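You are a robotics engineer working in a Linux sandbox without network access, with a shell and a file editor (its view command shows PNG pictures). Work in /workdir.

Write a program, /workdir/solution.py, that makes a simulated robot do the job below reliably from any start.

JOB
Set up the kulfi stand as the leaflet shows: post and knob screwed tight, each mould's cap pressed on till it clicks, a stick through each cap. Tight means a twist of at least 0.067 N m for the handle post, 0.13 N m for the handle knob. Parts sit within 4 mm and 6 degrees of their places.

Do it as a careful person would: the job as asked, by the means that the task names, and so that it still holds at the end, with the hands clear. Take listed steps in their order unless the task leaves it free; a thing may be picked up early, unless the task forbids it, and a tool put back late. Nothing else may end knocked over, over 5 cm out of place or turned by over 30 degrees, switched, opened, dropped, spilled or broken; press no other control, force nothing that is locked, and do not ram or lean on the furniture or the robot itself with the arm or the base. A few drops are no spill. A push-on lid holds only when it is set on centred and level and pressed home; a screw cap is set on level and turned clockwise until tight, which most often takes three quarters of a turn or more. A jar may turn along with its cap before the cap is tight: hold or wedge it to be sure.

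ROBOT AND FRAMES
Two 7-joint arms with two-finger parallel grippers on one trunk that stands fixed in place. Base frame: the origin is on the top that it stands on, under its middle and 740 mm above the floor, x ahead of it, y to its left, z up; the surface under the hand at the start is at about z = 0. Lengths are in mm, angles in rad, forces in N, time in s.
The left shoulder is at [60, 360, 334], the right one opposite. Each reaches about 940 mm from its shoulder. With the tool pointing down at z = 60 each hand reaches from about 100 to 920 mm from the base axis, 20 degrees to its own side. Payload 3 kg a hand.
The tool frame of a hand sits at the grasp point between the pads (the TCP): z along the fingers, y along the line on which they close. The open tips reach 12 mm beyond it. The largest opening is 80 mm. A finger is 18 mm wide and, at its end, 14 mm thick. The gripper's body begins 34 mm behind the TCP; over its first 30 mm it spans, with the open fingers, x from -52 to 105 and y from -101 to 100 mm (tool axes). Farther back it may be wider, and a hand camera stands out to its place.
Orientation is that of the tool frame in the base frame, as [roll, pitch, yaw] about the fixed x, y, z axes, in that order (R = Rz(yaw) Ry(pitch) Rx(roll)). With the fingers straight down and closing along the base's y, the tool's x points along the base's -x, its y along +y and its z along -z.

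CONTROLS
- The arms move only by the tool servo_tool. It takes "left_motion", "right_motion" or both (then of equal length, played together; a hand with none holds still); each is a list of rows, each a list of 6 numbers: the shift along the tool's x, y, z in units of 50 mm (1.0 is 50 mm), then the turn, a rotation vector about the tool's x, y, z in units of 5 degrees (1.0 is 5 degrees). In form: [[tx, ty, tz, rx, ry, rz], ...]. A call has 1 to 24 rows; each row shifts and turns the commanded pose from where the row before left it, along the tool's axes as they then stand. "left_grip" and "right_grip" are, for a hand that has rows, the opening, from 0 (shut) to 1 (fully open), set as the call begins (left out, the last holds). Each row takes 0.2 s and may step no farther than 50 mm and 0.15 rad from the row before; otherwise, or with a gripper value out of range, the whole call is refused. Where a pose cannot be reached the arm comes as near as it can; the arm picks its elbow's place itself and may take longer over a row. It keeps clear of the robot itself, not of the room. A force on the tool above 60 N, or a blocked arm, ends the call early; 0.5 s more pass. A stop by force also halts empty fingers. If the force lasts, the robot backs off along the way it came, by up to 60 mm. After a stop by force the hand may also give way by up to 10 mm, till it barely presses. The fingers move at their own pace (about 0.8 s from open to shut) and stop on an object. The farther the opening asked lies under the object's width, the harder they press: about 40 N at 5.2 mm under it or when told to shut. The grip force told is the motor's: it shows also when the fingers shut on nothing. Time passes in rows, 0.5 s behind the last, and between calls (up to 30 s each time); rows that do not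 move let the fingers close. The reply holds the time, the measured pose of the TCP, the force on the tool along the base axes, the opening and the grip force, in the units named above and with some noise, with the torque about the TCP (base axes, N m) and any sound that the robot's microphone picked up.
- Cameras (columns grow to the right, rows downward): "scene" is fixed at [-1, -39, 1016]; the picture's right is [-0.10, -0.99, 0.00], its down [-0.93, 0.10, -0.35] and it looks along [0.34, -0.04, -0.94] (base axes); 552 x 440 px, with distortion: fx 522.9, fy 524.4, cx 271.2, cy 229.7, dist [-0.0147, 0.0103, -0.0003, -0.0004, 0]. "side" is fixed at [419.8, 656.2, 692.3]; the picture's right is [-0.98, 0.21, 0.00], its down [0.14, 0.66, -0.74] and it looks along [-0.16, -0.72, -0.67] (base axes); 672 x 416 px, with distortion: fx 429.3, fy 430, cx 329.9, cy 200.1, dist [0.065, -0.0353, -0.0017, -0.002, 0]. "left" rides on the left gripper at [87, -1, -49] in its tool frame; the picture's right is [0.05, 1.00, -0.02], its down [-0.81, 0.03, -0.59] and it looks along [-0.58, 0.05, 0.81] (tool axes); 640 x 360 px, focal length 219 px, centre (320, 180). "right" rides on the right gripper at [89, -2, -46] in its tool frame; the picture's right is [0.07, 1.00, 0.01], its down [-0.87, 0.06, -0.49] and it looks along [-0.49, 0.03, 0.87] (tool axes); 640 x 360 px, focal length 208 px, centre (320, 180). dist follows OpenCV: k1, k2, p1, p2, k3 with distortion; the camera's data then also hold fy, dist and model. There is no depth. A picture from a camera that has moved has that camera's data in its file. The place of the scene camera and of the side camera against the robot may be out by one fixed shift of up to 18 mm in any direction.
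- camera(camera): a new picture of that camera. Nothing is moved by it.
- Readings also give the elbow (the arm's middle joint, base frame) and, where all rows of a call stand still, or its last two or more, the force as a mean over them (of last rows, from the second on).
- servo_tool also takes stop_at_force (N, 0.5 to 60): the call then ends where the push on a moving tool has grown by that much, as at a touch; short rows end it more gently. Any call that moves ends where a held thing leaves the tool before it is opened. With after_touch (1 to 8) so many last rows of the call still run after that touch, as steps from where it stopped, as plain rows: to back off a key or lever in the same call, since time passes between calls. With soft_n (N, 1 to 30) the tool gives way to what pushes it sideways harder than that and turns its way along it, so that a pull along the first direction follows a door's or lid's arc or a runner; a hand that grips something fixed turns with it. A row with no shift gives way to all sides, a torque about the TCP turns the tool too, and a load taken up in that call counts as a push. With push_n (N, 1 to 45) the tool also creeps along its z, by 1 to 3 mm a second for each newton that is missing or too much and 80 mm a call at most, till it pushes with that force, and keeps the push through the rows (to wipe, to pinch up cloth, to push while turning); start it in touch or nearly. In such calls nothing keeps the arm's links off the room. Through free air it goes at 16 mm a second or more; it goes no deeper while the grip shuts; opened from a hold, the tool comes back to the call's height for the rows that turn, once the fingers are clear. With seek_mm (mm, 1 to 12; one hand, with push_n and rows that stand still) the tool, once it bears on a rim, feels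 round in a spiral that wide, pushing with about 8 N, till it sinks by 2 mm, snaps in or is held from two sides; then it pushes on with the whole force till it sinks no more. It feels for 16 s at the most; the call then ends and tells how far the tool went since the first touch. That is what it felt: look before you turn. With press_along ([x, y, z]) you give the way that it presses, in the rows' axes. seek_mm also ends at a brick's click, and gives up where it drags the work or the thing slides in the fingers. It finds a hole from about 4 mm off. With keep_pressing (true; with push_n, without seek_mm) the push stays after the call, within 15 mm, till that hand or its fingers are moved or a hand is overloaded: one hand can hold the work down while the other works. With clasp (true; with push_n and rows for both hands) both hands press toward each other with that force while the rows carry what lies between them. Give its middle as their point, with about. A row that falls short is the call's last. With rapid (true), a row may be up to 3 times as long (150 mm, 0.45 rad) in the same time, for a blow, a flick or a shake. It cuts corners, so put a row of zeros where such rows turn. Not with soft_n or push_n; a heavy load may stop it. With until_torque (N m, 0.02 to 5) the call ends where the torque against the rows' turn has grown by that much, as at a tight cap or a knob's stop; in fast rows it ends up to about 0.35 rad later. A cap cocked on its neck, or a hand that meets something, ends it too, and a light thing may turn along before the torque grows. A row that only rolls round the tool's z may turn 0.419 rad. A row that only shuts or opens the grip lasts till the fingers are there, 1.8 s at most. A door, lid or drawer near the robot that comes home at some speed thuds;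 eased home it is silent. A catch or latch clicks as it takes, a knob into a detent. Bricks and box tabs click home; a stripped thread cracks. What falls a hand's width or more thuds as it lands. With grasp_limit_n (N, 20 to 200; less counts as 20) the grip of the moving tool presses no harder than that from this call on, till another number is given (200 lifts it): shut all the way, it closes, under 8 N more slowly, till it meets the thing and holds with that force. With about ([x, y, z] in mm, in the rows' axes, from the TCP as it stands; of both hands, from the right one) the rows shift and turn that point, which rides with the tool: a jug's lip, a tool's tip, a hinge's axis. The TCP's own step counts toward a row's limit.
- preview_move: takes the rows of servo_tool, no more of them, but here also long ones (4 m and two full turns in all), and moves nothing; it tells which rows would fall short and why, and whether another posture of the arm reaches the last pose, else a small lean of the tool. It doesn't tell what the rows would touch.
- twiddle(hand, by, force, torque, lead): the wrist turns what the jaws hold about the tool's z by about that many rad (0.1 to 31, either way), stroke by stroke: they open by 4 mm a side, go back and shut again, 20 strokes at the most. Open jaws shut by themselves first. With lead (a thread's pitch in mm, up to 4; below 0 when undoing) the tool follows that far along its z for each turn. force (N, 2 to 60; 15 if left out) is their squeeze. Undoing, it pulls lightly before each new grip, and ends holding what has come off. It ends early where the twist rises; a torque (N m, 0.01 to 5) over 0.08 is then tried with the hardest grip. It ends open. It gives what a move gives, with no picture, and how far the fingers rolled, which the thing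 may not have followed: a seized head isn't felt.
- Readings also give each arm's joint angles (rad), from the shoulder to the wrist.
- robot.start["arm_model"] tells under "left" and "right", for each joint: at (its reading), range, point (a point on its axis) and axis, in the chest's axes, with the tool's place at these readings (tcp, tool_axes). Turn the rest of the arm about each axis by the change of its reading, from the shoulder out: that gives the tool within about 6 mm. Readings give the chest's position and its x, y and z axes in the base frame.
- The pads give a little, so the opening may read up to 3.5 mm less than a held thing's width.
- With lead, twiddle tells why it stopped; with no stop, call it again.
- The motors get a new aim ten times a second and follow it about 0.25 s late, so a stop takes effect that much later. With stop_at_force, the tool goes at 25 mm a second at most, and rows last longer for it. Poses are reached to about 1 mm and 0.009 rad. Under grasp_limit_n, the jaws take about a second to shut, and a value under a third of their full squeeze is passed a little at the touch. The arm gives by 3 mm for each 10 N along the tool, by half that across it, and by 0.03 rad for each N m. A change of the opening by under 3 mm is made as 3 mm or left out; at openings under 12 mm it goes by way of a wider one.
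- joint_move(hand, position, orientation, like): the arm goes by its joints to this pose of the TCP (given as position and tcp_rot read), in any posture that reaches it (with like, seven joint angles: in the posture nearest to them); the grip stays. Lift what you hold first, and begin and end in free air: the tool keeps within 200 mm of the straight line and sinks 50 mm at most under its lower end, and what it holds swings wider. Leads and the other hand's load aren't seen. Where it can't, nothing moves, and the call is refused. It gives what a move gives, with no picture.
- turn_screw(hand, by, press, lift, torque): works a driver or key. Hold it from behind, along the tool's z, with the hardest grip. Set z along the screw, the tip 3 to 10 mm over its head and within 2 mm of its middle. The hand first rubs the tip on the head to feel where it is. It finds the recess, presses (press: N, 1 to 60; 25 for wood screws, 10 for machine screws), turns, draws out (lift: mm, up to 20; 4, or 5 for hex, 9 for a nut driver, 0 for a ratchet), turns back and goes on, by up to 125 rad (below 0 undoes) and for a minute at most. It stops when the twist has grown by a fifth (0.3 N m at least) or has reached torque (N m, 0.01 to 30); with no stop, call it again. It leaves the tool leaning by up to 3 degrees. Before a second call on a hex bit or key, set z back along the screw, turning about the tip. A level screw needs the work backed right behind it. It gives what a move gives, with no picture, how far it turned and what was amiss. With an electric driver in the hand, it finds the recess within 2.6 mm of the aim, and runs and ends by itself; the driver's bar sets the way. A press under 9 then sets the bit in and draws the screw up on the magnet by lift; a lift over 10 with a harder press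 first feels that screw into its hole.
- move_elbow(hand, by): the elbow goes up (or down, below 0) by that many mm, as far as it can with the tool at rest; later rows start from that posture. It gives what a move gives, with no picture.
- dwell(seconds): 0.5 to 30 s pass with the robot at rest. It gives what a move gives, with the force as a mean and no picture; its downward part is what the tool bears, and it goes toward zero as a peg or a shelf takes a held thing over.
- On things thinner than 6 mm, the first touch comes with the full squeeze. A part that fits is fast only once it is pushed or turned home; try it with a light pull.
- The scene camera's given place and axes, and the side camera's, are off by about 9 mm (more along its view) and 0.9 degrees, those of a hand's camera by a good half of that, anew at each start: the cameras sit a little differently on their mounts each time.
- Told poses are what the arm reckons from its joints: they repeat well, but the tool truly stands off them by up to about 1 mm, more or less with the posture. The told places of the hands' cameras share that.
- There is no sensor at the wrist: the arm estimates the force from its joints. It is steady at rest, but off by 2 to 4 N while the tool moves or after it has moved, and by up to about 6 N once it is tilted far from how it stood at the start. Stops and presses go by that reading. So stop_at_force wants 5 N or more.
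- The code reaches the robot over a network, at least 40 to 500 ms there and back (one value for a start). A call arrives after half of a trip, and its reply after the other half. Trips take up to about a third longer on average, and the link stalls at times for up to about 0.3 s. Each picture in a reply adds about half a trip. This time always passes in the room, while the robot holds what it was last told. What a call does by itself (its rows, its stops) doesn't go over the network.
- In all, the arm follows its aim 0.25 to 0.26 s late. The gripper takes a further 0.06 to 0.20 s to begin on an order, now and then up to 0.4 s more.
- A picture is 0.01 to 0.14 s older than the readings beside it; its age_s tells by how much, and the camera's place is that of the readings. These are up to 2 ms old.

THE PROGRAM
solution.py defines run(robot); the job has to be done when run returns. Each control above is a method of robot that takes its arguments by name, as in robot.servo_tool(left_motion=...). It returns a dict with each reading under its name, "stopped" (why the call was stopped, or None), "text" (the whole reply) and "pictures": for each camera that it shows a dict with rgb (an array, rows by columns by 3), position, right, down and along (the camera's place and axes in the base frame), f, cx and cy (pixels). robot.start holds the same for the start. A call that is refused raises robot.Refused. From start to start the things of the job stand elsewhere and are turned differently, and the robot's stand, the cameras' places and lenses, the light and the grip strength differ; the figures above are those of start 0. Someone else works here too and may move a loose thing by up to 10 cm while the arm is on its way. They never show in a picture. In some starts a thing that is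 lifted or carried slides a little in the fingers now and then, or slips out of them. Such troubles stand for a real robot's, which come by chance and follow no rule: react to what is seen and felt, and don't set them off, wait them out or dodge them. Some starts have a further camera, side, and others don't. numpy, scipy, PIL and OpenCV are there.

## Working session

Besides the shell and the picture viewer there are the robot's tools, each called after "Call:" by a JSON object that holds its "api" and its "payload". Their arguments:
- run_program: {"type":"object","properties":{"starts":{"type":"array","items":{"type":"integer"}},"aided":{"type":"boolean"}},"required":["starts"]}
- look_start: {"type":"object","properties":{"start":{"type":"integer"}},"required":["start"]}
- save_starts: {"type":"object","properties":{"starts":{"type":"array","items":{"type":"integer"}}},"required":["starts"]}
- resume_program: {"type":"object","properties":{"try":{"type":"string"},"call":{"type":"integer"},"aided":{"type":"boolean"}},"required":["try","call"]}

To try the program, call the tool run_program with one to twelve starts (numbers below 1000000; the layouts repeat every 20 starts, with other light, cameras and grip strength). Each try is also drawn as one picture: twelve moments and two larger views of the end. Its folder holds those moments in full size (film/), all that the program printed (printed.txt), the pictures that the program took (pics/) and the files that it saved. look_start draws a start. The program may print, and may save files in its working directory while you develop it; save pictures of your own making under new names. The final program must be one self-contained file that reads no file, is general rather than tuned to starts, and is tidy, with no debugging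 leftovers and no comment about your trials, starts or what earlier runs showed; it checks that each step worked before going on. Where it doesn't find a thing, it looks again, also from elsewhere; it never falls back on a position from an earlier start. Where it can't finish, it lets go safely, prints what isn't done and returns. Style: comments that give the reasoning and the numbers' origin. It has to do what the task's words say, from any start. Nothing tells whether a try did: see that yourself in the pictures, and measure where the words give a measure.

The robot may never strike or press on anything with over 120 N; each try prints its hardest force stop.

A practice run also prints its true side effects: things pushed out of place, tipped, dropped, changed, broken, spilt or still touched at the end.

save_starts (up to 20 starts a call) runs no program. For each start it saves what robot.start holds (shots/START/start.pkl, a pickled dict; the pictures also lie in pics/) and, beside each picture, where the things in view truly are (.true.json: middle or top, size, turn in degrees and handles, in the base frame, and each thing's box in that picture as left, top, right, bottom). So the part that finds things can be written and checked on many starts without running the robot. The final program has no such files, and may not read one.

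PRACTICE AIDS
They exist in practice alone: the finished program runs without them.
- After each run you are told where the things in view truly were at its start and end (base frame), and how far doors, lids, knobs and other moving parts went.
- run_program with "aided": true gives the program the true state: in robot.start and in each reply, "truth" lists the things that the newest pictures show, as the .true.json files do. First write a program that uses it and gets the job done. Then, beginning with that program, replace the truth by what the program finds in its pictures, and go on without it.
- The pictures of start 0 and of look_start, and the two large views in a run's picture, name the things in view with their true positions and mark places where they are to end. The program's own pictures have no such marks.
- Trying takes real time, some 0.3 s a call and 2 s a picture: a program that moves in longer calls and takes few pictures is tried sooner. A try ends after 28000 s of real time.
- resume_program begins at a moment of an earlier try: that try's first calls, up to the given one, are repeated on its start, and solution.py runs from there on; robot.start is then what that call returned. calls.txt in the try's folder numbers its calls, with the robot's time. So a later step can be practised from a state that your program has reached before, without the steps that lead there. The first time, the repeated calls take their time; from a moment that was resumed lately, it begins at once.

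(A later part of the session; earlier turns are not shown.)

Call:
{"api": "run_program", "payload": {"starts": [1012,1024,2000,2001,2002,2003,2005,2006,2007,2008,2009,2011]}}

```text
start 1012: the program ran to its end; ended at 1815 s after 1270 calls; force stops 0; side effects: none; picture: runs/051_start1012/film.png
truly, at the start (base frame, mm): kulfi stand middle [338.0, -106.0, 31.0], turned -79.0 degrees; kulfi mould middle [296.0, 253.0, 49.0], turned -43.0 degrees; kulfi stick middle [512.0, -236.0, 73.0], turned 101.0 degrees; kulfi mould middle [482.0, -33.0, 40.0], turned -97.0 degrees; kulfi stick middle [519.0, -277.0, 73.0], turned 101.0 degrees; kulfi mould middle [360.0, 43.0, 49.0], turned 22.0 degrees; kulfi stick middle [527.0, -319.0, 73.0], turned 101.0 degrees; kulfi mould middle [357.0, 230.0, 49.0], turned -157.0 degrees; kulfi stick middle [535.0, -361.0, 73.0], turned 101.0 degrees; kulfi mould middle [478.0, 125.0, 49.0], turned 49.0 degrees; kulfi stick middle [531.0, -395.0, 73.0], turned 44.0 degrees; kulfi mould middle [380.0, 126.0, 49.0], turned 175.0 degrees; kulfi stick middle [543.0, -473.0, 73.0], turned -42.0 degrees; handle post middle [229.0, 94.0, 49.0], turned -124.0 degrees; handle knob middle [136.0, 123.0, 8.0], turned 123.0 degrees; kulfi mould cap middle [334.0, -351.0, 13.0], turned -129.0 degrees
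truly, at the end (base frame, mm): kulfi stand middle [339.0, -107.0, 31.0], turned -93.0 degrees; kulfi mould middle [283.0, -70.0, 49.0], turned 94.0 degrees; kulfi stick middle [282.0, -137.0, 77.0], turned 150.0 degrees; kulfi mould middle [281.0, -138.0, 49.0], turned -150.0 degrees; kulfi stick middle [282.0, -70.0, 77.0], turned -135.0 degrees; kulfi mould middle [397.0, -77.0, 49.0], turned 38.0 degrees; kulfi stick middle [342.0, -40.0, 77.0], turned 141.0 degrees; kulfi mould middle [335.0, -171.0, 49.0], turned 166.0 degrees; kulfi stick middle [335.0, -172.0, 77.0], turned 7.0 degrees; kulfi mould middle [393.0, -142.0, 49.0], turned -27.0 degrees; kulfi stick middle [393.0, -143.0, 77.0], turned 67.0 degrees; kulfi mould middle [342.0, -41.0, 49.0], turned -111.0 degrees; kulfi stick middle [398.0, -77.0, 77.0], turned -57.0 degrees; handle post middle [339.0, -107.0, 100.0], turned 77.0 degrees; handle knob middle [339.0, -107.0, 148.0], turned 18.0 degrees; kulfi mould cap middle [342.0, -41.0, 94.0], turned -107.0 degrees
Setback: stopped in row 10 (right hand): the held thing left the tool; the commanded pose is now the measured one
Setback: stopped in row 4 (right hand): the held thing left the tool; the commanded pose is now the measured one

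start 1024: the program ran to its end; ended at 2292 s after 1412 calls; force stops 0; side effects: none; picture: runs/051_start1024/film.png
truly, at the start (base frame, mm): kulfi stand middle [285.0, 110.0, 32.0], turned -88.0 degrees; kulfi mould middle [318.0, 508.0, 50.0], turned 167.0 degrees; kulfi stick middle [453.0, -45.0, 74.0], turned 90.0 degrees; kulfi mould middle [371.0, 325.0, 50.0], turned 135.0 degrees; kulfi stick middle [453.0, -86.0, 74.0], turned 90.0 degrees; kulfi mould middle [437.0, 241.0, 50.0], turned 26.0 degrees; kulfi stick middle [453.0, -128.0, 74.0], turned 90.0 degrees; kulfi mould middle [317.0, 418.0, 50.0], turned -23.0 degrees; kulfi stick middle [454.0, -170.0, 74.0], turned 90.0 degrees; kulfi mould middle [408.0, 381.0, 50.0], turned -150.0 degrees; kulfi stick middle [454.0, -212.0, 74.0], turned 90.0 degrees; kulfi mould middle [424.0, 144.0, 42.0], turned 25.0 degrees; kulfi stick middle [454.0, -254.0, 74.0], turned 90.0 degrees; handle post middle [206.0, 325.0, 51.0], turned 89.0 degrees; handle knob middle [167.0, 301.0, 19.0], turned -124.0 degrees; kulfi mould cap middle [58.0, -98.0, 7.0], turned 118.0 degrees
truly, at the end (base frame, mm): kulfi stand middle [284.0, 114.0, 32.0], turned -106.0 degrees; kulfi mould middle [238.0, 160.0, 50.0], turned -33.0 degrees; kulfi stick middle [222.0, 97.0, 78.0], turned 30.0 degrees; kulfi mould middle [302.0, 177.0, 50.0], turned 136.0 degrees; kulfi stick middle [302.0, 177.0, 78.0], turned 150.0 degrees; kulfi mould middle [348.0, 129.0, 50.0], turned 4.0 degrees; kulfi stick middle [266.0, 51.0, 78.0], turned 173.0 degrees; kulfi mould middle [267.0, 51.0, 50.0], turned -90.0 degrees; kulfi stick middle [348.0, 129.0, 78.0], turned 105.0 degrees; kulfi mould middle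 [222.0, 97.0, 50.0], turned 74.0 degrees; kulfi stick middle [238.0, 160.0, 78.0], turned 120.0 degrees; kulfi mould middle [330.0, 67.0, 50.0], turned -66.0 degrees; kulfi stick middle [329.0, 68.0, 78.0], turned 52.0 degrees; handle post middle [284.0, 114.0, 101.0], turned 170.0 degrees; handle knob middle [284.0, 114.0, 148.0], turned 115.0 degrees; kulfi mould cap middle [302.0, 177.0, 95.0], turned 142.0 degrees
Setback: the stand has been moved
Setback: the right hand can't get at a mould that way
Setback: the right hand can't get at a cap that way
Setback: the hand met something beside a cap

start 2000: the program ran to its end; ended at 2161 s after 1283 calls; force stops 0; side effects: none; picture: runs/051_start2000/film.png
truly, at the start (base frame, mm): kulfi stand middle [300.0, -29.0, 31.0], turned -86.0 degrees; kulfi mould middle [320.0, 325.0, 47.0], turned 138.0 degrees; kulfi stick middle [452.0, -174.0, 68.0], turned 102.0 degrees; kulfi mould middle [460.0, 16.0, 40.0], turned -74.0 degrees; kulfi stick middle [460.0, -211.0, 68.0], turned 102.0 degrees; kulfi mould middle [458.0, 139.0, 47.0], turned -24.0 degrees; kulfi stick middle [467.0, -247.0, 68.0], turned 102.0 degrees; kulfi mould middle [458.0, 328.0, 47.0], turned -30.0 degrees; kulfi stick middle [475.0, -284.0, 68.0], turned 102.0 degrees; kulfi mould middle [383.0, 246.0, 47.0], turned -11.0 degrees; kulfi stick middle [483.0, -320.0, 68.0], turned 102.0 degrees; kulfi mould middle [384.0, 182.0, 47.0], turned 55.0 degrees; kulfi stick middle [490.0, -357.0, 68.0], turned 102.0 degrees; handle post middle [253.0, 177.0, 48.0], turned -124.0 degrees; handle knob middle [98.0, 233.0, 12.0], turned 136.0 degrees; kulfi mould cap middle [168.0, -275.0, 8.0], turned 97.0 degrees
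truly, at the end (base frame, mm): kulfi stand middle [299.0, -32.0, 31.0], turned -138.0 degrees; kulfi mould middle [311.0, -89.0, 47.0], turned -6.0 degrees; kulfi stick middle [352.0, -51.0, 72.0], turned 120.0 degrees; kulfi mould middle [341.0, 8.0, 47.0], turned -45.0 degrees; kulfi stick middle [244.0, -14.0, 72.0], turned 129.0 degrees; kulfi mould middle [287.0, 24.0, 47.0], turned 40.0 degrees; kulfi stick middle [287.0, 23.0, 72.0], turned 144.0 degrees; kulfi mould middle [353.0, -50.0, 47.0], turned -77.0 degrees; kulfi stick middle [311.0, -89.0, 72.0], turned 156.0 degrees; kulfi mould middle [245.0, -14.0, 47.0], turned -111.0 degrees; kulfi stick middle [255.0, -71.0, 72.0], turned -156.0 degrees; kulfi mould middle [255.0, -71.0, 47.0], turned -6.0 degrees; kulfi stick middle [342.0, 7.0, 72.0], turned 157.0 degrees; handle post middle [299.0, -32.0, 93.0], turned -39.0 degrees; handle knob middle [299.0, -32.0, 134.0], turned -179.0 degrees; kulfi mould cap middle [255.0, -71.0, 87.0], turned -109.0 degrees
Setback: the left arm has no safe way there

start 2001: the program ran to its end; ended at 1990 s after 1488 calls; force stops 0; side effects: none; picture: runs/051_start2001/film.png
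truly, at the start (base frame, mm): kulfi stand middle [318.0, -63.0, 26.0], turned -90.0 degrees; kulfi mould middle [359.0, 256.0, 45.0], turned 59.0 degrees; kulfi stick middle [465.0, -222.0, 69.0], turned 90.0 degrees; kulfi mould middle [352.0, 164.0, 45.0], turned 120.0 degrees; kulfi stick middle [465.0, -265.0, 69.0], turned 90.0 degrees; kulfi mould middle [343.0, 105.0, 45.0], turned -156.0 degrees; kulfi stick middle [465.0, -307.0, 69.0], turned 90.0 degrees; kulfi mould middle [501.0, 67.0, 45.0], turned 107.0 degrees; kulfi stick middle [465.0, -350.0, 69.0], turned 90.0 degrees; kulfi mould middle [446.0, 244.0, 45.0], turned -3.0 degrees; kulfi stick middle [442.0, -399.0, 69.0], turned -12.0 degrees; kulfi mould middle [484.0, -73.0, 36.0], turned -171.0 degrees; kulfi stick middle [444.0, -424.0, 69.0], turned -27.0 degrees; handle post middle [246.0, 183.0, 45.0], turned -136.0 degrees; handle knob middle [122.0, 139.0, 4.0], turned 153.0 degrees; kulfi mould cap middle [280.0, -216.0, 9.0], turned 61.0 degrees
truly, at the end (base frame, mm): kulfi stand middle [320.0, -61.0, 26.0], turned -92.0 degrees; kulfi mould middle [265.0, -26.0, 45.0], turned -69.0 degrees; kulfi stick middle [376.0, -97.0, 73.0], turned 92.0 degrees; kulfi mould middle [322.0, 6.0, 45.0], turned -36.0 degrees; kulfi stick middle [265.0, -25.0, 73.0], turned 135.0 degrees; kulfi mould middle [260.0, -92.0, 45.0], turned 158.0 degrees; kulfi stick middle [318.0, -128.0, 73.0], turned 15.0 degrees; kulfi mould middle [375.0, -97.0, 45.0], turned -75.0 degrees; kulfi stick middle [380.0, -30.0, 73.0], turned 135.0 degrees; kulfi mould middle [379.0, -31.0, 45.0], turned -18.0 degrees; kulfi stick middle [261.0, -92.0, 73.0], turned -128.0 degrees; kulfi mould middle [318.0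, -128.0, 45.0], turned 174.0 degrees; kulfi stick middle [322.0, 6.0, 73.0], turned 37.0 degrees; handle post middle [320.0, -61.0, 97.0], turned 165.0 degrees; handle knob middle [320.0, -61.0, 144.0], turned 30.0 degrees; kulfi mould cap middle [318.0, -128.0, 90.0], turned 81.0 degrees
Setback: stopped in row 7 (left hand): the held thing left the tool; the commanded pose is now the measured one
Setback: the grip missed a mould
Setback: a mould has to be taken anew

start 2002: the program ran to its end; ended at 1646 s after 1287 calls; force stops 1, the hardest at 60 N; side effects: none; picture: runs/051_start2002/film.png
truly, at the start (base frame, mm): kulfi stand middle [286.0, 14.0, 33.0], turned -86.0 degrees; kulfi mould middle [285.0, 402.0, 51.0], turned 137.0 degrees; kulfi stick middle [444.0, -141.0, 74.0], turned 94.0 degrees; kulfi mould middle [334.0, 303.0, 51.0], turned 119.0 degrees; kulfi stick middle [447.0, -182.0, 74.0], turned 94.0 degrees; kulfi mould middle [294.0, 215.0, 51.0], turned 150.0 degrees; kulfi stick middle [450.0, -224.0, 74.0], turned 94.0 degrees; kulfi mould middle [437.0, 239.0, 51.0], turned -162.0 degrees; kulfi stick middle [453.0, -266.0, 74.0], turned 94.0 degrees; kulfi mould middle [399.0, 314.0, 51.0], turned 174.0 degrees; kulfi stick middle [455.0, -307.0, 74.0], turned 94.0 degrees; kulfi mould middle [356.0, 219.0, 51.0], turned -32.0 degrees; kulfi stick middle [458.0, -349.0, 74.0], turned 94.0 degrees; handle post middle [198.0, 257.0, 51.0], turned -137.0 degrees; handle knob middle [167.0, 233.0, 19.0], turned 135.0 degrees; kulfi mould cap middle [274.0, -169.0, 16.0], turned -49.0 degrees
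truly, at the end (base frame, mm): kulfi stand middle [286.0, 16.0, 33.0], turned -100.0 degrees; kulfi mould middle [296.0, 80.0, 51.0], turned 152.0 degrees; kulfi stick middle [297.0, 80.0, 78.0], turned 126.0 degrees; kulfi mould middle [225.0, -6.0, 51.0], turned 28.0 degrees; kulfi stick middle [237.0, 58.0, 78.0], turned 128.0 degrees; kulfi mould middle [237.0, 57.0, 51.0], turned 31.0 degrees; kulfi stick middle [335.0, -25.0, 78.0], turned 60.0 degrees; kulfi mould middle [276.0, -47.0, 51.0], turned 154.0 degrees; kulfi stick middle [276.0, -47.0, 78.0], turned 69.0 degrees; kulfi mould middle [336.0, -25.0, 51.0], turned 69.0 degrees; kulfi stick middle [226.0, -7.0, 78.0], turned -172.0 degrees; kulfi mould middle [346.0, 39.0, 51.0], turned -48.0 degrees; kulfi stick middle [347.0, 39.0, 78.0], turned 149.0 degrees; handle post middle [286.0, 16.0, 101.0], turned -16.0 degrees; handle knob middle [286.0, 16.0, 148.0], turned -28.0 degrees; kulfi mould cap middle [225.0, -6.0, 95.0], turned 28.0 degrees
Setback: the left arm can't get there
Setback: the stand has been moved

start 2003: the program ran to its end; ended at 2073 s after 1230 calls; force stops 0; side effects: none; picture: runs/051_start2003/film.png
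truly, at the start (base frame, mm): kulfi stand middle [285.0, -160.0, 30.0], turned -96.0 degrees; kulfi mould middle [337.0, 195.0, 48.0], turned 80.0 degrees; kulfi stick middle [445.0, -333.0, 72.0], turned 84.0 degrees; kulfi mould middle [386.0, 109.0, 48.0], turned -118.0 degrees; kulfi stick middle [440.0, -376.0, 72.0], turned 84.0 degrees; kulfi mould middle [366.0, -22.0, 48.0], turned -111.0 degrees; kulfi stick middle [436.0, -418.0, 72.0], turned 84.0 degrees; kulfi mould middle [407.0, 182.0, 48.0], turned 136.0 degrees; kulfi stick middle [432.0, -460.0, 72.0], turned 84.0 degrees; kulfi mould middle [470.0, 65.0, 48.0], turned 132.0 degrees; kulfi stick middle [428.0, -503.0, 72.0], turned 84.0 degrees; kulfi mould middle [451.0, -133.0, 39.0], turned -150.0 degrees; kulfi stick middle [423.0, -545.0, 72.0], turned 84.0 degrees; handle post middle [247.0, 43.0, 49.0], turned 14.0 degrees; handle knob middle [287.0, 156.0, 16.0], turned 76.0 degrees; kulfi mould cap middle [234.0, -362.0, 12.0], turned -10.0 degrees
truly, at the end (base frame, mm): kulfi stand middle [287.0, -161.0, 30.0], turned -99.0 degrees; kulfi mould middle [277.0, -227.0, 48.0], turned 50.0 degrees; kulfi stick middle [348.0, -138.0, 76.0], turned 113.0 degrees; kulfi mould middle [338.0, -203.0, 48.0], turned -52.0 degrees; kulfi stick middle [298.0, -97.0, 76.0], turned 151.0 degrees; kulfi mould middle [348.0, -137.0, 48.0], turned -96.0 degrees; kulfi stick middle [235.0, -119.0, 76.0], turned -143.0 degrees; kulfi mould middle [235.0, -119.0, 48.0], turned -52.0 degrees; kulfi stick middle [224.0, -185.0, 76.0], turned -122.0 degrees; kulfi mould middle [297.0, -97.0, 48.0], turned -170.0 degrees; kulfi stick middle [337.0, -203.0, 76.0], turned 150.0 degrees; kulfi mould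 middle [224.0, -185.0, 48.0], turned -45.0 degrees; kulfi stick middle [277.0, -227.0, 76.0], turned 83.0 degrees; handle post middle [287.0, -161.0, 100.0], turned -117.0 degrees; handle knob middle [287.0, -161.0, 147.0], turned -17.0 degrees; kulfi mould cap middle [277.0, -227.0, 93.0], turned -2.0 degrees

start 2005: the program ran to its end; ended at 1675 s after 1270 calls; force stops 0; side effects: none; picture: runs/051_start2005/film.png
truly, at the start (base frame, mm): kulfi stand middle [312.0, -74.0, 31.0], turned -90.0 degrees; kulfi mould middle [348.0, 298.0, 49.0], turned 63.0 degrees; kulfi stick middle [465.0, -245.0, 72.0], turned 89.0 degrees; kulfi mould middle [374.0, 185.0, 49.0], turned 86.0 degrees; kulfi stick middle [464.0, -287.0, 72.0], turned 89.0 degrees; kulfi mould middle [322.0, 106.0, 49.0], turned 131.0 degrees; kulfi stick middle [463.0, -328.0, 72.0], turned 89.0 degrees; kulfi mould middle [463.0, 269.0, 49.0], turned 83.0 degrees; kulfi stick middle [463.0, -369.0, 72.0], turned 89.0 degrees; kulfi mould middle [470.0, 14.0, 41.0], turned -137.0 degrees; kulfi stick middle [462.0, -411.0, 72.0], turned 89.0 degrees; kulfi mould middle [389.0, 128.0, 49.0], turned -55.0 degrees; kulfi stick middle [461.0, -452.0, 72.0], turned 89.0 degrees; handle post middle [227.0, 147.0, 49.0], turned -140.0 degrees; handle knob middle [239.0, 248.0, 18.0], turned 130.0 degrees; kulfi mould cap middle [236.0, -313.0, 14.0], turned -137.0 degrees
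truly, at the end (base frame, mm): kulfi stand middle [313.0, -73.0, 31.0], turned 80.0 degrees; kulfi mould middle [253.0, -95.0, 49.0], turned -28.0 degrees; kulfi stick middle [325.0, -9.0, 76.0], turned 128.0 degrees; kulfi mould middle [325.0, -9.0, 49.0], turned 144.0 degrees; kulfi stick middle [265.0, -30.0, 76.0], turned -171.0 degrees; kulfi mould middle [264.0, -31.0, 49.0], turned -10.0 degrees; kulfi stick middle [302.0, -135.0, 76.0], turned 0.0 degrees; kulfi mould middle [302.0, -136.0, 49.0], turned 30.0 degrees; kulfi stick middle [372.0, -50.0, 76.0], turned 134.0 degrees; kulfi mould middle [372.0, -51.0, 49.0], turned -133.0 degrees; kulfi stick middle [252.0, -94.0, 76.0], turned -82.0 degrees; kulfi mould middle [362.0, -114.0, 49.0], turned -129.0 degrees; kulfi stick middle [362.0, -114.0, 76.0], turned 120.0 degrees; handle post middle [313.0, -73.0, 99.0], turned -148.0 degrees; handle knob middle [313.0, -73.0, 145.0], turned 138.0 degrees; kulfi mould cap middle [264.0, -31.0, 93.0], turned 102.0 degrees
Setback: a cap is no longer where it was

start 2006: the program crashed; ended at 91 s after 49 calls; force stops 0; side effects: none; picture: runs/051_start2006/film.png
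truly, at the start (base frame, mm): kulfi stand middle [285.0, 164.0, 22.0], turned -81.0 degrees; kulfi mould middle [244.0, 452.0, 38.0], turned 150.0 degrees; kulfi stick middle [434.0, 3.0, 59.0], turned 100.0 degrees; kulfi mould middle [409.0, 333.0, 38.0], turned -82.0 degrees; kulfi stick middle [441.0, -34.0, 59.0], turned 100.0 degrees; kulfi mould middle [407.0, 224.0, 30.0], turned 106.0 degrees; kulfi stick middle [447.0, -71.0, 59.0], turned 100.0 degrees; kulfi mould middle [341.0, 521.0, 38.0], turned -139.0 degrees; kulfi stick middle [454.0, -108.0, 59.0], turned 100.0 degrees; kulfi mould middle [319.0, 412.0, 38.0], turned -114.0 degrees; kulfi stick middle [460.0, -145.0, 59.0], turned 100.0 degrees; kulfi mould middle [351.0, 322.0, 38.0], turned 152.0 degrees; kulfi stick middle [467.0, -182.0, 59.0], turned 100.0 degrees; handle post middle [188.0, 349.0, 38.0], turned 111.0 degrees; handle knob middle [91.0, 466.0, 2.0], turned -72.0 degrees; kulfi mould cap middle [123.0, -88.0, -1.0], turned -139.0 degrees
truly, at the end (base frame, mm): kulfi stand middle [285.0, 164.0, 22.0], turned -81.0 degrees; kulfi mould middle [244.0, 452.0, 38.0], turned 150.0 degrees; kulfi stick middle [434.0, 3.0, 59.0], turned 100.0 degrees; kulfi mould middle [409.0, 333.0, 38.0], turned -82.0 degrees; kulfi stick middle [441.0, -34.0, 59.0], turned 100.0 degrees; kulfi mould middle [407.0, 224.0, 30.0], turned 106.0 degrees; kulfi stick middle [447.0, -71.0, 59.0], turned 100.0 degrees; kulfi mould middle [341.0, 521.0, 38.0], turned -139.0 degrees; kulfi stick middle [454.0, -108.0, 59.0], turned 100.0 degrees; kulfi mould middle [319.0, 412.0, 38.0], turned -114.0 degrees; kulfi stick middle [460.0, -145.0, 59.0], turned 100.0 degrees; kulfi mould middle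 [351.0, 322.0, 38.0], turned 152.0 degrees; kulfi stick middle [467.0, -182.0, 59.0], turned 100.0 degrees; handle post middle [188.0, 349.0, 38.0], turned 111.0 degrees; handle knob middle [91.0, 466.0, 2.0], turned -72.0 degrees; kulfi mould cap middle [123.0, -88.0, -1.0], turned -139.0 degrees
Traceback (most recent call last):
  File "solution.py", line 2097, in run
    try: _run(_Spy(robot))
         ~~~~^^^^^^^^^^^^^
  File "solution.py", line 1984, in run
    if job.assemble():
       ~~~~~~~~~~~~^^
  File "solution.py", line 1890, in assemble
    return self.persist(self.get_bearings, attempts=4) and \
           ~~~~~~~~~~~~^^^^^^^^^^^^^^^^^^^^^^^^^^^^^^^
  File "solution.py", line 1881, in persist
    step(*arguments)
    ~~~~^^^^^^^^^^^^
  File "solution.py", line 1173, in get_bearings
    self.calibrate(self.left)
    ~~~~~~~~~~~~~~^^^^^^^^^^^
  File "solution.py", line 2078, in g
    try: r = f(self, *a, **k)
             ~^^^^^^^^^^^^^^^
  File "solution.py", line 1148, in calibrate
    view = self.look(arm, hub, hub + distance * back, turns=[turn], leans=[lean])
  File "solution.py", line 1091, in look
    self.use(arm, point)
    ~~~~~~~~^^^^^^^^^^^^
  File "solution.py", line 1051, in use
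    self.park(arm.other, point)
    ~~~~~~~~~^^^^^^^^^^^^^^^^^^
  File "solution.py", line 1062, in park
    if distance(arm.pose) < distance(poses).max() - 25:
                            ~~~~~~~~~~~~~~~~~~~^^
ValueError: zero-size array to reduction operation maximum which has no identity

start 2007: the program ran to its end; ended at 2358 s after 1388 calls; force stops 0; side effects: none; picture: runs/051_start2007/film.png
truly, at the start (base frame, mm): kulfi stand middle [319.0, -58.0, 29.0], turned -88.0 degrees; kulfi mould middle [348.0, 213.0, 46.0], turned 142.0 degrees; kulfi stick middle [462.0, -219.0, 68.0], turned 94.0 degrees; kulfi mould middle [466.0, -38.0, 38.0], turned -88.0 degrees; kulfi stick middle [465.0, -258.0, 68.0], turned 94.0 degrees; kulfi mould middle [368.0, 111.0, 46.0], turned 48.0 degrees; kulfi stick middle [467.0, -298.0, 68.0], turned 94.0 degrees; kulfi mould middle [422.0, 281.0, 46.0], turned -118.0 degrees; kulfi stick middle [470.0, -337.0, 68.0], turned 94.0 degrees; kulfi mould middle [425.0, 191.0, 46.0], turned -24.0 degrees; kulfi stick middle [473.0, -377.0, 68.0], turned 94.0 degrees; kulfi mould middle [428.0, 102.0, 46.0], turned 86.0 degrees; kulfi stick middle [476.0, -417.0, 68.0], turned 94.0 degrees; handle post middle [251.0, 126.0, 46.0], turned 111.0 degrees; handle knob middle [97.0, 147.0, 8.0], turned -21.0 degrees; kulfi mould cap middle [303.0, -303.0, 13.0], turned 8.0 degrees
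truly, at the end (base frame, mm): kulfi stand middle [318.0, -60.0, 29.0], turned 133.0 degrees; kulfi mould middle [275.0, -15.0, 46.0], turned -111.0 degrees; kulfi stick middle [276.0, -15.0, 72.0], turned 135.0 degrees; kulfi mould middle [359.0, -106.0, 46.0], turned -162.0 degrees; kulfi stick middle [257.0, -75.0, 72.0], turned -164.0 degrees; kulfi mould middle [258.0, -75.0, 46.0], turned -28.0 degrees; kulfi stick middle [335.0, -3.0, 72.0], turned 137.0 degrees; kulfi mould middle [334.0, -2.0, 46.0], turned -107.0 degrees; kulfi stick middle [300.0, -120.0, 72.0], turned 67.0 degrees; kulfi mould middle [299.0, -119.0, 46.0], turned -62.0 degrees; kulfi stick middle [377.0, -46.0, 72.0], turned 143.0 degrees; kulfi mould middle [378.0, -46.0, 46.0], turned 85.0 degrees; kulfi stick middle [360.0, -106.0, 72.0], turned 135.0 degrees; handle post middle [318.0, -60.0, 94.0], turned -124.0 degrees; handle knob middle [318.0, -60.0, 138.0], turned 152.0 degrees; kulfi mould cap middle [359.0, -106.0, 88.0], turned 4.0 degrees
Setback: a knob is no longer where it was
Setback: stopped in row 5 (left hand): the held thing left the tool; the commanded pose is now the measured one
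Setback: stopped in row 5 (left hand): the held thing left the tool; the commanded pose is now the measured one

start 2008: the program ran to its end; ended at 2007 s after 1351 calls; force stops 0; side effects: none; picture: runs/051_start2008/film.png
truly, at the start (base frame, mm): kulfi stand middle [247.0, -119.0, 27.0], turned -76.0 degrees; kulfi mould middle [186.0, 242.0, 45.0], turned -134.0 degrees; kulfi stick middle [425.0, -242.0, 67.0], turned 104.0 degrees; kulfi mould middle [255.0, 85.0, 45.0], turned -103.0 degrees; kulfi stick middle [435.0, -281.0, 67.0], turned 104.0 degrees; kulfi mould middle [369.0, -40.0, 36.0], turned -22.0 degrees; kulfi stick middle [445.0, -321.0, 67.0], turned 104.0 degrees; kulfi mould middle [322.0, 291.0, 45.0], turned 112.0 degrees; kulfi stick middle [455.0, -360.0, 67.0], turned 104.0 degrees; kulfi mould middle [273.0, 31.0, 45.0], turned 20.0 degrees; kulfi stick middle [465.0, -400.0, 67.0], turned 104.0 degrees; kulfi mould middle [394.0, -113.0, 36.0], turned -71.0 degrees; kulfi stick middle [475.0, -439.0, 67.0], turned 104.0 degrees; handle post middle [129.0, 87.0, 45.0], turned -99.0 degrees; handle knob middle [34.0, 106.0, 6.0], turned -27.0 degrees; kulfi mould cap middle [223.0, -370.0, 10.0], turned 139.0 degrees
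truly, at the end (base frame, mm): kulfi stand middle [247.0, -117.0, 27.0], turned 67.0 degrees; kulfi mould middle [184.0, -127.0, 45.0], turned 39.0 degrees; kulfi stick middle [184.0, -126.0, 72.0], turned -159.0 degrees; kulfi mould middle [209.0, -68.0, 45.0], turned 37.0 degrees; kulfi stick middle [285.0, -167.0, 72.0], turned 142.0 degrees; kulfi mould middle [223.0, -176.0, 45.0], turned 106.0 degrees; kulfi stick middle [223.0, -176.0, 72.0], turned 171.0 degrees; kulfi mould middle [309.0, -109.0, 45.0], turned 60.0 degrees; kulfi stick middle [209.0, -68.0, 72.0], turned -157.0 degrees; kulfi mould middle [284.0, -167.0, 45.0], turned 79.0 degrees; kulfi stick middle [309.0, -109.0, 72.0], turned 180.0 degrees; kulfi mould middle [270.0, -59.0, 45.0], turned 51.0 degrees; kulfi stick middle [271.0, -59.0, 72.0], turned 157.0 degrees; handle post middle [247.0, -117.0, 94.0], turned -173.0 degrees; handle knob middle [247.0, -117.0, 140.0], turned -155.0 degrees; kulfi mould cap middle [309.0, -109.0, 88.0], turned -148.0 degrees
Setback: no free seat was within reach
Setback: a cap met the mould's rim

start 2009: the program ran to its end; ended at 1779 s after 1285 calls; force stops 0; side effects: none; picture: runs/051_start2009/film.png
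truly, at the start (base frame, mm): kulfi stand middle [266.0, 68.0, 31.0], turned -98.0 degrees; kulfi mould middle [330.0, 419.0, 47.0], turned 74.0 degrees; kulfi stick middle [401.0, -98.0, 69.0], turned 88.0 degrees; kulfi mould middle [325.0, 331.0, 47.0], turned 59.0 degrees; kulfi stick middle [400.0, -137.0, 69.0], turned 88.0 degrees; kulfi mould middle [321.0, 243.0, 47.0], turned -104.0 degrees; kulfi stick middle [398.0, -176.0, 69.0], turned 88.0 degrees; kulfi mould middle [413.0, 200.0, 47.0], turned -75.0 degrees; kulfi stick middle [397.0, -215.0, 69.0], turned 88.0 degrees; kulfi mould middle [395.0, 425.0, 47.0], turned 47.0 degrees; kulfi stick middle [396.0, -255.0, 69.0], turned 88.0 degrees; kulfi mould middle [413.0, 49.0, 39.0], turned -80.0 degrees; kulfi stick middle [395.0, -294.0, 69.0], turned 88.0 degrees; handle post middle [234.0, 313.0, 48.0], turned -104.0 degrees; handle knob middle [285.0, 292.0, 18.0], turned 116.0 degrees; kulfi mould cap middle [80.0, -96.0, 6.0], turned 16.0 degrees
truly, at the end (base frame, mm): kulfi stand middle [267.0, 68.0, 31.0], turned -122.0 degrees; kulfi mould middle [299.0, 120.0, 47.0], turned 66.0 degrees; kulfi stick middle [236.0, 16.0, 73.0], turned 142.0 degrees; kulfi mould middle [236.0, 16.0, 47.0], turned 13.0 degrees; kulfi stick middle [298.0, 120.0, 73.0], turned 102.0 degrees; kulfi mould middle [239.0, 121.0, 47.0], turned -61.0 degrees; kulfi stick middle [239.0, 121.0, 73.0], turned 110.0 degrees; kulfi mould middle [327.0, 65.0, 47.0], turned -126.0 degrees; kulfi stick middle [327.0, 65.0, 73.0], turned 95.0 degrees; kulfi mould middle [207.0, 69.0, 47.0], turned -88.0 degrees; kulfi stick middle [208.0, 69.0, 73.0], turned 162.0 degrees; kulfi mould middle [296.0, 13.0, 47.0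], turned -143.0 degrees; kulfi stick middle [295.0, 13.0, 73.0], turned 43.0 degrees; handle post middle [267.0, 68.0, 95.0], turned -57.0 degrees; handle knob middle [267.0, 68.0, 139.0], turned -50.0 degrees; kulfi mould cap middle [327.0, 65.0, 89.0], turned 68.0 degrees

start 2011: the program ran to its end; ended at 2180 s after 1767 calls; force stops 2, the hardest at 72 N; side effects: none; picture: runs/051_start2011/film.png
truly, at the start (base frame, mm): kulfi stand middle [297.0, 95.0, 29.0], turned -96.0 degrees; kulfi mould middle [364.0, 396.0, 46.0], turned -114.0 degrees; kulfi stick middle [445.0, -99.0, 68.0], turned 84.0 degrees; kulfi mould middle [332.0, 350.0, 46.0], turned 45.0 degrees; kulfi stick middle [440.0, -139.0, 68.0], turned 84.0 degrees; kulfi mould middle [420.0, 290.0, 46.0], turned 101.0 degrees; kulfi stick middle [436.0, -178.0, 68.0], turned 84.0 degrees; kulfi mould middle [427.0, 474.0, 46.0], turned -68.0 degrees; kulfi stick middle [432.0, -218.0, 68.0], turned 84.0 degrees; kulfi mould middle [445.0, 158.0, 38.0], turned -122.0 degrees; kulfi stick middle [428.0, -258.0, 68.0], turned 84.0 degrees; kulfi mould middle [452.0, 48.0, 38.0], turned 119.0 degrees; kulfi stick middle [424.0, -297.0, 68.0], turned 84.0 degrees; handle post middle [240.0, 310.0, 46.0], turned 119.0 degrees; handle knob middle [246.0, 348.0, 16.0], turned -125.0 degrees; kulfi mould cap middle [252.0, -94.0, 12.0], turned -134.0 degrees
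truly, at the end (base frame, mm): kulfi stand middle [296.0, 91.0, 29.0], turned 54.0 degrees; kulfi mould middle [357.0, 84.0, 46.0], turned -52.0 degrees; kulfi stick middle [260.0, 41.0, 72.0], turned -165.0 degrees; kulfi mould middle [332.0, 142.0, 46.0], turned 129.0 degrees; kulfi stick middle [332.0, 142.0, 72.0], turned 105.0 degrees; kulfi mould middle [320.0, 33.0, 46.0], turned -8.0 degrees; kulfi stick middle [271.0, 147.0, 72.0], turned 113.0 degrees; kulfi mould middle [260.0, 41.0, 46.0], turned 100.0 degrees; kulfi stick middle [357.0, 85.0, 72.0], turned 97.0 degrees; kulfi mould middle [271.0, 148.0, 46.0], turned 75.0 degrees; kulfi stick middle [234.0, 98.0, 72.0], turned 157.0 degrees; kulfi mould middle [234.0, 99.0, 46.0], turned -103.0 degrees; kulfi stick middle [320.0, 33.0, 72.0], turned 37.0 degrees; handle post middle [296.0, 91.0, 94.0], turned 151.0 degrees; handle knob middle [296.0, 91.0, 139.0], turned 65.0 degrees; kulfi mould cap middle [357.0, 84.0, 88.0], turned -118.0 degrees
Setback: the left hand can't get at a knob that way
Setback: the right hand can't get at a knob that way
Setback: a cap is no longer where it was
Setback: a cap is no longer where it was
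Setback: no free seat was within reach
Setback: stopped in row 5 (left hand): the force on the tool passed its limit at 71 N (the readings are from after the stop) (hand on the other arm); the commanded pose is now the measured one
Setback: stopped in row 5 (left hand): the force on the tool passed its limit at 72 N (the readings are from after the stop) (hand on the other arm); the commanded pose is now the measured one
```

```bash
cd /workdir/runs; cut -c1-330 051_start2006/log.txt | head -40; echo ------; grep -n -B12 -A8 "passed its limit" 051_start2011/log.txt | cut -c1-260; echo ------; grep -n -B8 -A5 "passed its limit\|limit" 051_start2002/log.txt | cut -c1-260
```

```text
[0 0s] > find_stand
[3 3s]    robot says no left [317.17 -42.52 190.    -1.     0.55]  row 9,10,11 (row 9: the arm would meet the other arm; short by 18.0 mm and 0.07 rad; no clear posture reaches the last pose from here; it does with t
[4 3s]    robot says no left [317.17 -42.52 190.    -1.     0.55]  row 14,15,16 (row 14: the arm would meet the other arm; short by 5.0 mm and 0.017 rad; no clear posture reaches the last pose from here; it does with
[11 22s] < find_stand = [285.  171.   -5.    0.    0.    0.7] [0.98]  room 10
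[11 22s] > calibrate right
[16 37s] < retreat [-0.5  -0.15  0.78  2.33  0.13  0.93  0.19] [ 530.9 -218.2  282.     0.     0. ]  = right 1 [ 530.9 -218.2  282.     0.     0. ] crowd [-0.]
[16 37s] < way_out [-0.5  -0.15  0.78  2.33  0.13  0.93  0.19]  181.86 = right None
[37 81s]    joints off right [251.84 219.55 253.4    2.17   0.45] [ 1.41  0.45 -0.07  1.64 -0.3   1.38 -0.72] [ 1.1   0.46  0.3   1.62 -0.45  1.43 -0.63]
[38 81s] REFUSED joint_move it found no way there; nothing moved
[48 91s] < calibrate right = [-0.5   2.31 -2.58  0.18  0.12 -0.3 ] [284.82 164.04  -9.46   0.     0.     0.68] 0.938 
     
[48 91s] > calibrate left
[48 91s] Traceback (most recent call last):
  File "solution.py", line 2097, in run
    try: _run(_Spy(robot))
         ~~~~^^^^^^^^^^^^^
  File "solution.py", line 1984, in run
    if job.assemble():
       ~~~~~~~~~~~~^^
  File "solution.py", line 1890, in assemble
    return self.persist(self.get_bearings, attempts=4) and \
           ~~~~~~~~~~~~^^^^^^^^^^^^^^^^^^^^^^^^^^^^^^^
  File "solution.py", line 1881, in persist
    step(*arguments)
    ~~~~^^^^^^^^^^^^
  File "solution.py", line 1173, in get_bearings
    self.calibrate(self.left)
    ~~~~~~~~~~~~~~^^^^^^^^^^^
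  File "solution.py", line 2078, in g
    try: r = f(self, *a, **k)
             ~^^^^^^^^^^^^^^^
  File "solution.py", line 1148, in calibrate
    view = self.look(arm, hub, hub + distance * back, turns=[turn], leans=[lean])
  File "solution.py", line 1091, in look
    self.use(arm, point)
    ~~~~~~~~^^^^^^^^^^^^
  File "solution.py", line 1051, in use
    self.park(arm.other, point)
    ~~~~~~~~~^^^^^^^^^^^^^^^^^^
  File "solution.py", line 1062, in park
------
464-[1258 1553s]    robot says no left [ 367.43 -309.58  219.09    0.36    0.3 ]  row 22,23,24 (row 22: the arm would meet the other arm; short by 29.0 mm and 0.035 rad; no clear posture reaches the last pose from here; it does wit
465-[1259 1553s]    robot says no left [ 334.69 -335.88  219.09   -0.46    0.3 ]  row 2,3,4,5 (row 2: the arm would meet the other arm; short by 32.0 mm and 0.07 rad; no clear posture reaches the last pose from here; it does with t
466-[1260 1553s]    robot says no left [ 334.69 -335.88  219.09   -0.46    0.3 ]  row 20,21,22,23,24 (row 20: the arm would meet the other arm; short by 6.0 mm and 0.0 rad; no clear posture reaches the last pose from here; it does 
467-[1261 1553s]    robot says no left [ 350.64 -343.82  243.     -0.46    0.  ]  row 2,3,4,5 (row 2: the arm would meet the other arm; short by 32.0 mm and 0.035 rad; another posture of the arm reaches the last pose)
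468-[1262 1553s]    robot says no left [ 350.64 -343.82  243.     -0.46    0.  ]  row 21,22,23,24 (row 21: the arm would meet the other arm; short by 36.0 mm and 0.035 rad; another posture of the arm reaches the last pose)
469-[1263 1553s]    robot says no left [ 397.4  -299.7   219.09   -0.37    0.3 ]  row 2,3,4 (row 2: the arm would meet the other arm; short by 29.0 mm and 0.105 rad; no clear posture reaches the last pose from here; it does with th
470-[1264 1553s]    robot says no left [ 397.4  -299.7   219.09   -0.37    0.3 ]  row 22,23,24 (row 22: the arm would meet the other arm; short by 61.0 mm and 0.052 rad; no clear posture reaches the last pose from here; it does wit
471-[1265 1553s]    robot says no left [ 326.3  -309.81  243.      0.29    0.  ]  row 2,3,4,5 (row 2: the arm would meet the other arm; short by 17.0 mm and 0.087 rad; another posture of the arm reaches the last pose)
472-[1266 1553s]    robot says no left [ 326.3  -309.81  243.      0.29    0.  ]  row 22,23,24 (row 22: the arm would meet the other arm; short by 42.0 mm and 0.035 rad; another posture of the arm reaches the last pose)
473-[1267 1553s]    robot says no left [ 425.38 -304.74  219.09    0.44    0.3 ]  row 2,3,4,5,6,7,8 (row 2: the arm would meet the other arm; short by 13.0 mm and 0.105 rad; no clear posture reaches the last pose from here; it does
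474-[1268 1553s]    robot says no left [ 425.38 -304.74  219.09    0.44    0.3 ]  row 22,23,24 (row 22: the arm would meet the other arm; short by 33.0 mm and 0.035 rad; no clear posture reaches the last pose from here; it does wit
475-[1269 1553s]    robot says no left [ 395.53 -245.07  219.09    0.43    0.3 ]  row 2,3,4,5,6,7,8 (row 2: the arm would meet the other arm; short by 5.0 mm and 0.105 rad; another posture of the arm reaches the last pose)
476:[1275 1564s]    stopped: stopped in row 5 (left hand): the force on the tool passed its limit at 71 N (the readings are from after the 
477:[1275 1564s] !! TROUBLE stopped in row 5 (left hand): the force on the tool passed its limit at 71 N (the readings are from after the stop) (hand on the other arm); the commanded pose is now the measured one in survey/look_round/look/reach_any/travel/_chec
478-[1275 1564s] > recover
479-[1276 1566s] > add cap
480-[1276 1566s] < search stick = None None
481-[1276 1566s] < search cap = None None
482-[1276 1566s] < choose_part cap = (right,False,cap[ 329.3  -187.01    3.42])
483-[1280 1582s]    joints off left [381.78 580.11 300.     0.6    0.2 ] [ 0.08 -0.41 -0.64  2.46 -0.23  1.22  0.21] [-0.81 -0.33  0.19  2.47  0.06  1.2  -0.05]
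484-[1293 1597s] < survey right [ 329.43 -187.36   12.4 ] = 3 cap (386,-264,4:0.97) (329,-187,4:0.97) (252,-95,4:0.94) | stick (423,-297,3:0.92) (439,-139,3:0.91) (435,-178,3:0.87) (427,-257,3:0.85) (447,-96,3:0.83) (434,-219,3:0.82)
485-[1293 1597s] < nearest cap [ 329.43 -187.36   12.4 ] = [ 329.39 -187.25    3.86    0.02    0.01    0.  ] 0.97 
--
532-[1392 1713s]    robot says no left [ 381.62 -371.44  243.     -0.44    0.  ]  row 20,21,22,23,24 (row 20: the arm would meet the other arm; short by 35.0 mm and 0.035 rad; no clear posture reaches the last pose from here; it do
533-[1393 1713s]    robot says no left [ 334.66 -335.6   219.09   -0.46    0.3 ]  row 2,3,4,5 (row 2: the arm would meet the other arm; short by 32.0 mm and 0.087 rad; no clear posture reaches the last pose from here; it does with 
534-[1394 1713s]    robot says no left [ 334.66 -335.6   219.09   -0.46    0.3 ]  row 20,21,22,23,24 (row 20: the arm would meet the other arm; short by 6.0 mm and 0.0 rad; no clear posture reaches the last pose from here; it does 
535-[1395 1713s]    robot says no left [ 397.38 -299.42  219.09   -0.37    0.3 ]  row 2,3,4 (row 2: the arm would meet the other arm; short by 28.0 mm and 0.105 rad; no clear posture reaches the last pose from here; it does with th
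536-[1396 1713s]    robot says no left [ 397.38 -299.42  219.09   -0.37    0.3 ]  row 22,23,24 (row 22: the arm would meet the other arm; short by 61.0 mm and 0.052 rad; no clear posture reaches the last pose from here; it does wit
537-[1397 1713s]    robot says no left [ 351.14 -312.46  243.     -0.45    0.  ]  row 2,3,4 (row 2: the arm would meet the other arm; short by 32.0 mm and 0.035 rad; another posture of the arm reaches the last pose)
538-[1398 1713s]    robot says no left [ 351.14 -312.46  243.     -0.45    0.  ]  row 22,23,24 (row 22: the arm would meet the other arm; short by 67.0 mm and 0.07 rad; another posture of the arm reaches the last pose)
539-[1399 1713s]    robot says no left [ 326.27 -309.53  243.      0.29    0.  ]  row 2,3,4,5 (row 2: the arm would meet the other arm; short by 20.0 mm and 0.105 rad; another posture of the arm reaches the last pose)
540-[1400 1713s]    robot says no left [ 326.27 -309.53  243.      0.29    0.  ]  row 22,23,24 (row 22: the arm would meet the other arm; short by 42.0 mm and 0.035 rad; another posture of the arm reaches the last pose)
541-[1401 1713s]    robot says no left [ 425.35 -304.46  219.09    0.44    0.3 ]  row 2,3,4,5,6,7,8 (row 2: the arm would meet the other arm; short by 13.0 mm and 0.105 rad; no clear posture reaches the last pose from here; it does
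542-[1402 1713s]    robot says no left [ 425.35 -304.46  219.09    0.44    0.3 ]  row 22,23,24 (row 22: the arm would meet the other arm; short by 33.0 mm and 0.035 rad; no clear posture reaches the last pose from here; it does wit
543-[1403 1713s]    robot says no left [ 395.5  -244.79  219.09    0.43    0.3 ]  row 2,3,4,5,6,7,8 (row 2: the arm would meet the other arm; short by 5.0 mm and 0.105 rad; another posture of the arm reaches the last pose)
544:[1409 1724s]    stopped: stopped in row 5 (left hand): the force on the tool passed its limit at 72 N (the readings are from after the 
545:[1409 1724s] !! TROUBLE stopped in row 5 (left hand): the force on the tool passed its limit at 72 N (the readings are from after the stop) (hand on the other arm); the commanded pose is now the measured one in survey/look_round/look/reach_any/travel/_chec
546-[1409 1724s] > recover
547-[1410 1725s] > add cap
548-[1410 1725s] < search stick = None None
549-[1410 1725s] < search cap = None None
550-[1410 1725s] < choose_part cap = (right,True,cap[ 385.8  -263.65    4.12])
551-[1426 1751s] < survey right [ 385.65 -263.61   13.1 ] = 3 cap (385,-264,4:0.97) | stick (427,-257,3:0.90) (423,-297,3:0.90) (444,-99,3:0.89) (431,-218,3:0.85) (440,-139,3:0.84) (436,-178,3:0.82)
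552-[1426 1751s] < nearest cap [ 385.65 -263.61   13.1 ] = [ 385.27 -264.04    3.9    -0.03    0.02    0.  ] 0.97 
553-[1426 1751s] < retreat [ 2.05  0.93 -1.13  2.7  -2.24  0.12  0.68] [ 362.08 -252.61   43.85    2.71    0.9 ]  = right 12 [ 405.92 -254.09  196.02    2.67    0.61] crowd [-0.]
------
179-[693 928s] < survey right [ 409.17 -226.72    9.  ] = 3 cap (338,-385,6:0.97) (432,-396,4:0.90) (507,-372,3:0.83) (263,-332,7:0.64) | stick (452,-266,6:0.91) (447,-182,6:0.90) (455,-307,6:0.89) (450,-224,6:0.86) (444,-141,6:0.83) (458,-349,6:0.76)
180-[703 938s] < survey right [ 259.54 -237.18    9.  ] = 3 cap (274,-169,7:0.99) (263,-332,7:0.99) (338,-385,6:0.98) (189,-283,7:0.97) (431,-395,6:0.93) (507,-372,3:0.83) | stick (452,-266,6:0.91) (447,-182,6:0.90) (455,-307,6:0.89) (444,-141,6:0.83) (444,-22
181-[703 938s] < search cap = None None
182-[703 938s] < choose_part cap = (right,False,cap[ 507.36 -371.89    3.42])
183-[714 956s] < survey right [ 508.99 -372.35   12.64] = 3 cap (274,-169,7:0.99) (263,-332,7:0.99) (338,-385,6:0.98) (189,-283,7:0.97) (508,-372,2:0.97) (432,-397,3:0.96) | stick (455,-307,6:0.92) (447,-182,6:0.90) (458,-348,6:0.87) (444,-141,6:0.83) (452,-26
184-[714 956s] < nearest cap [ 508.99 -372.35   12.64] = [ 508.36 -372.06    1.86    0.01    0.07    0.  ] 0.97 
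185-[716 956s] < choose_grasp right False cap[ 508.36 -372.06    1.86] (V,V,V) = [ 509.38 -372.21   15.82    3.19    0.  ] 
186-[723 967s] > seize right cap[ 507.41 -371.68    3.16] [ 509.63 -372.17   16.94    3.19    0.  ]
187:[724 969s]    stopped: stopped in row 6 (right hand): the force on the tool passed its limit at 60 N (the readings are from after the
188-[725 970s]    stopped: stopped in row 2 (right hand): the force on the tool changed by as much as was asked; the commanded pose now l
189-[726 972s] < seize right cap[ 507.41 -371.68    3.16] [ 509.63 -372.17   16.94    3.19    0.  ] = [ 509.4  -372.7    18.6     3.19   -0.  ] open 49.1 upright 0.20
190-[727 973s] < take cap = open 49.1 w 50.0 held [-1.92 -0.   15.47  0.    0.    0.  ]
191-[735 983s] < track_stand (V) = 0.86 [286.44  16.78  -1.98  20.27] 
192-[737 985s] < track_stand (V) = 8.40 [282.24  16.97  -1.98  24.05] 
```

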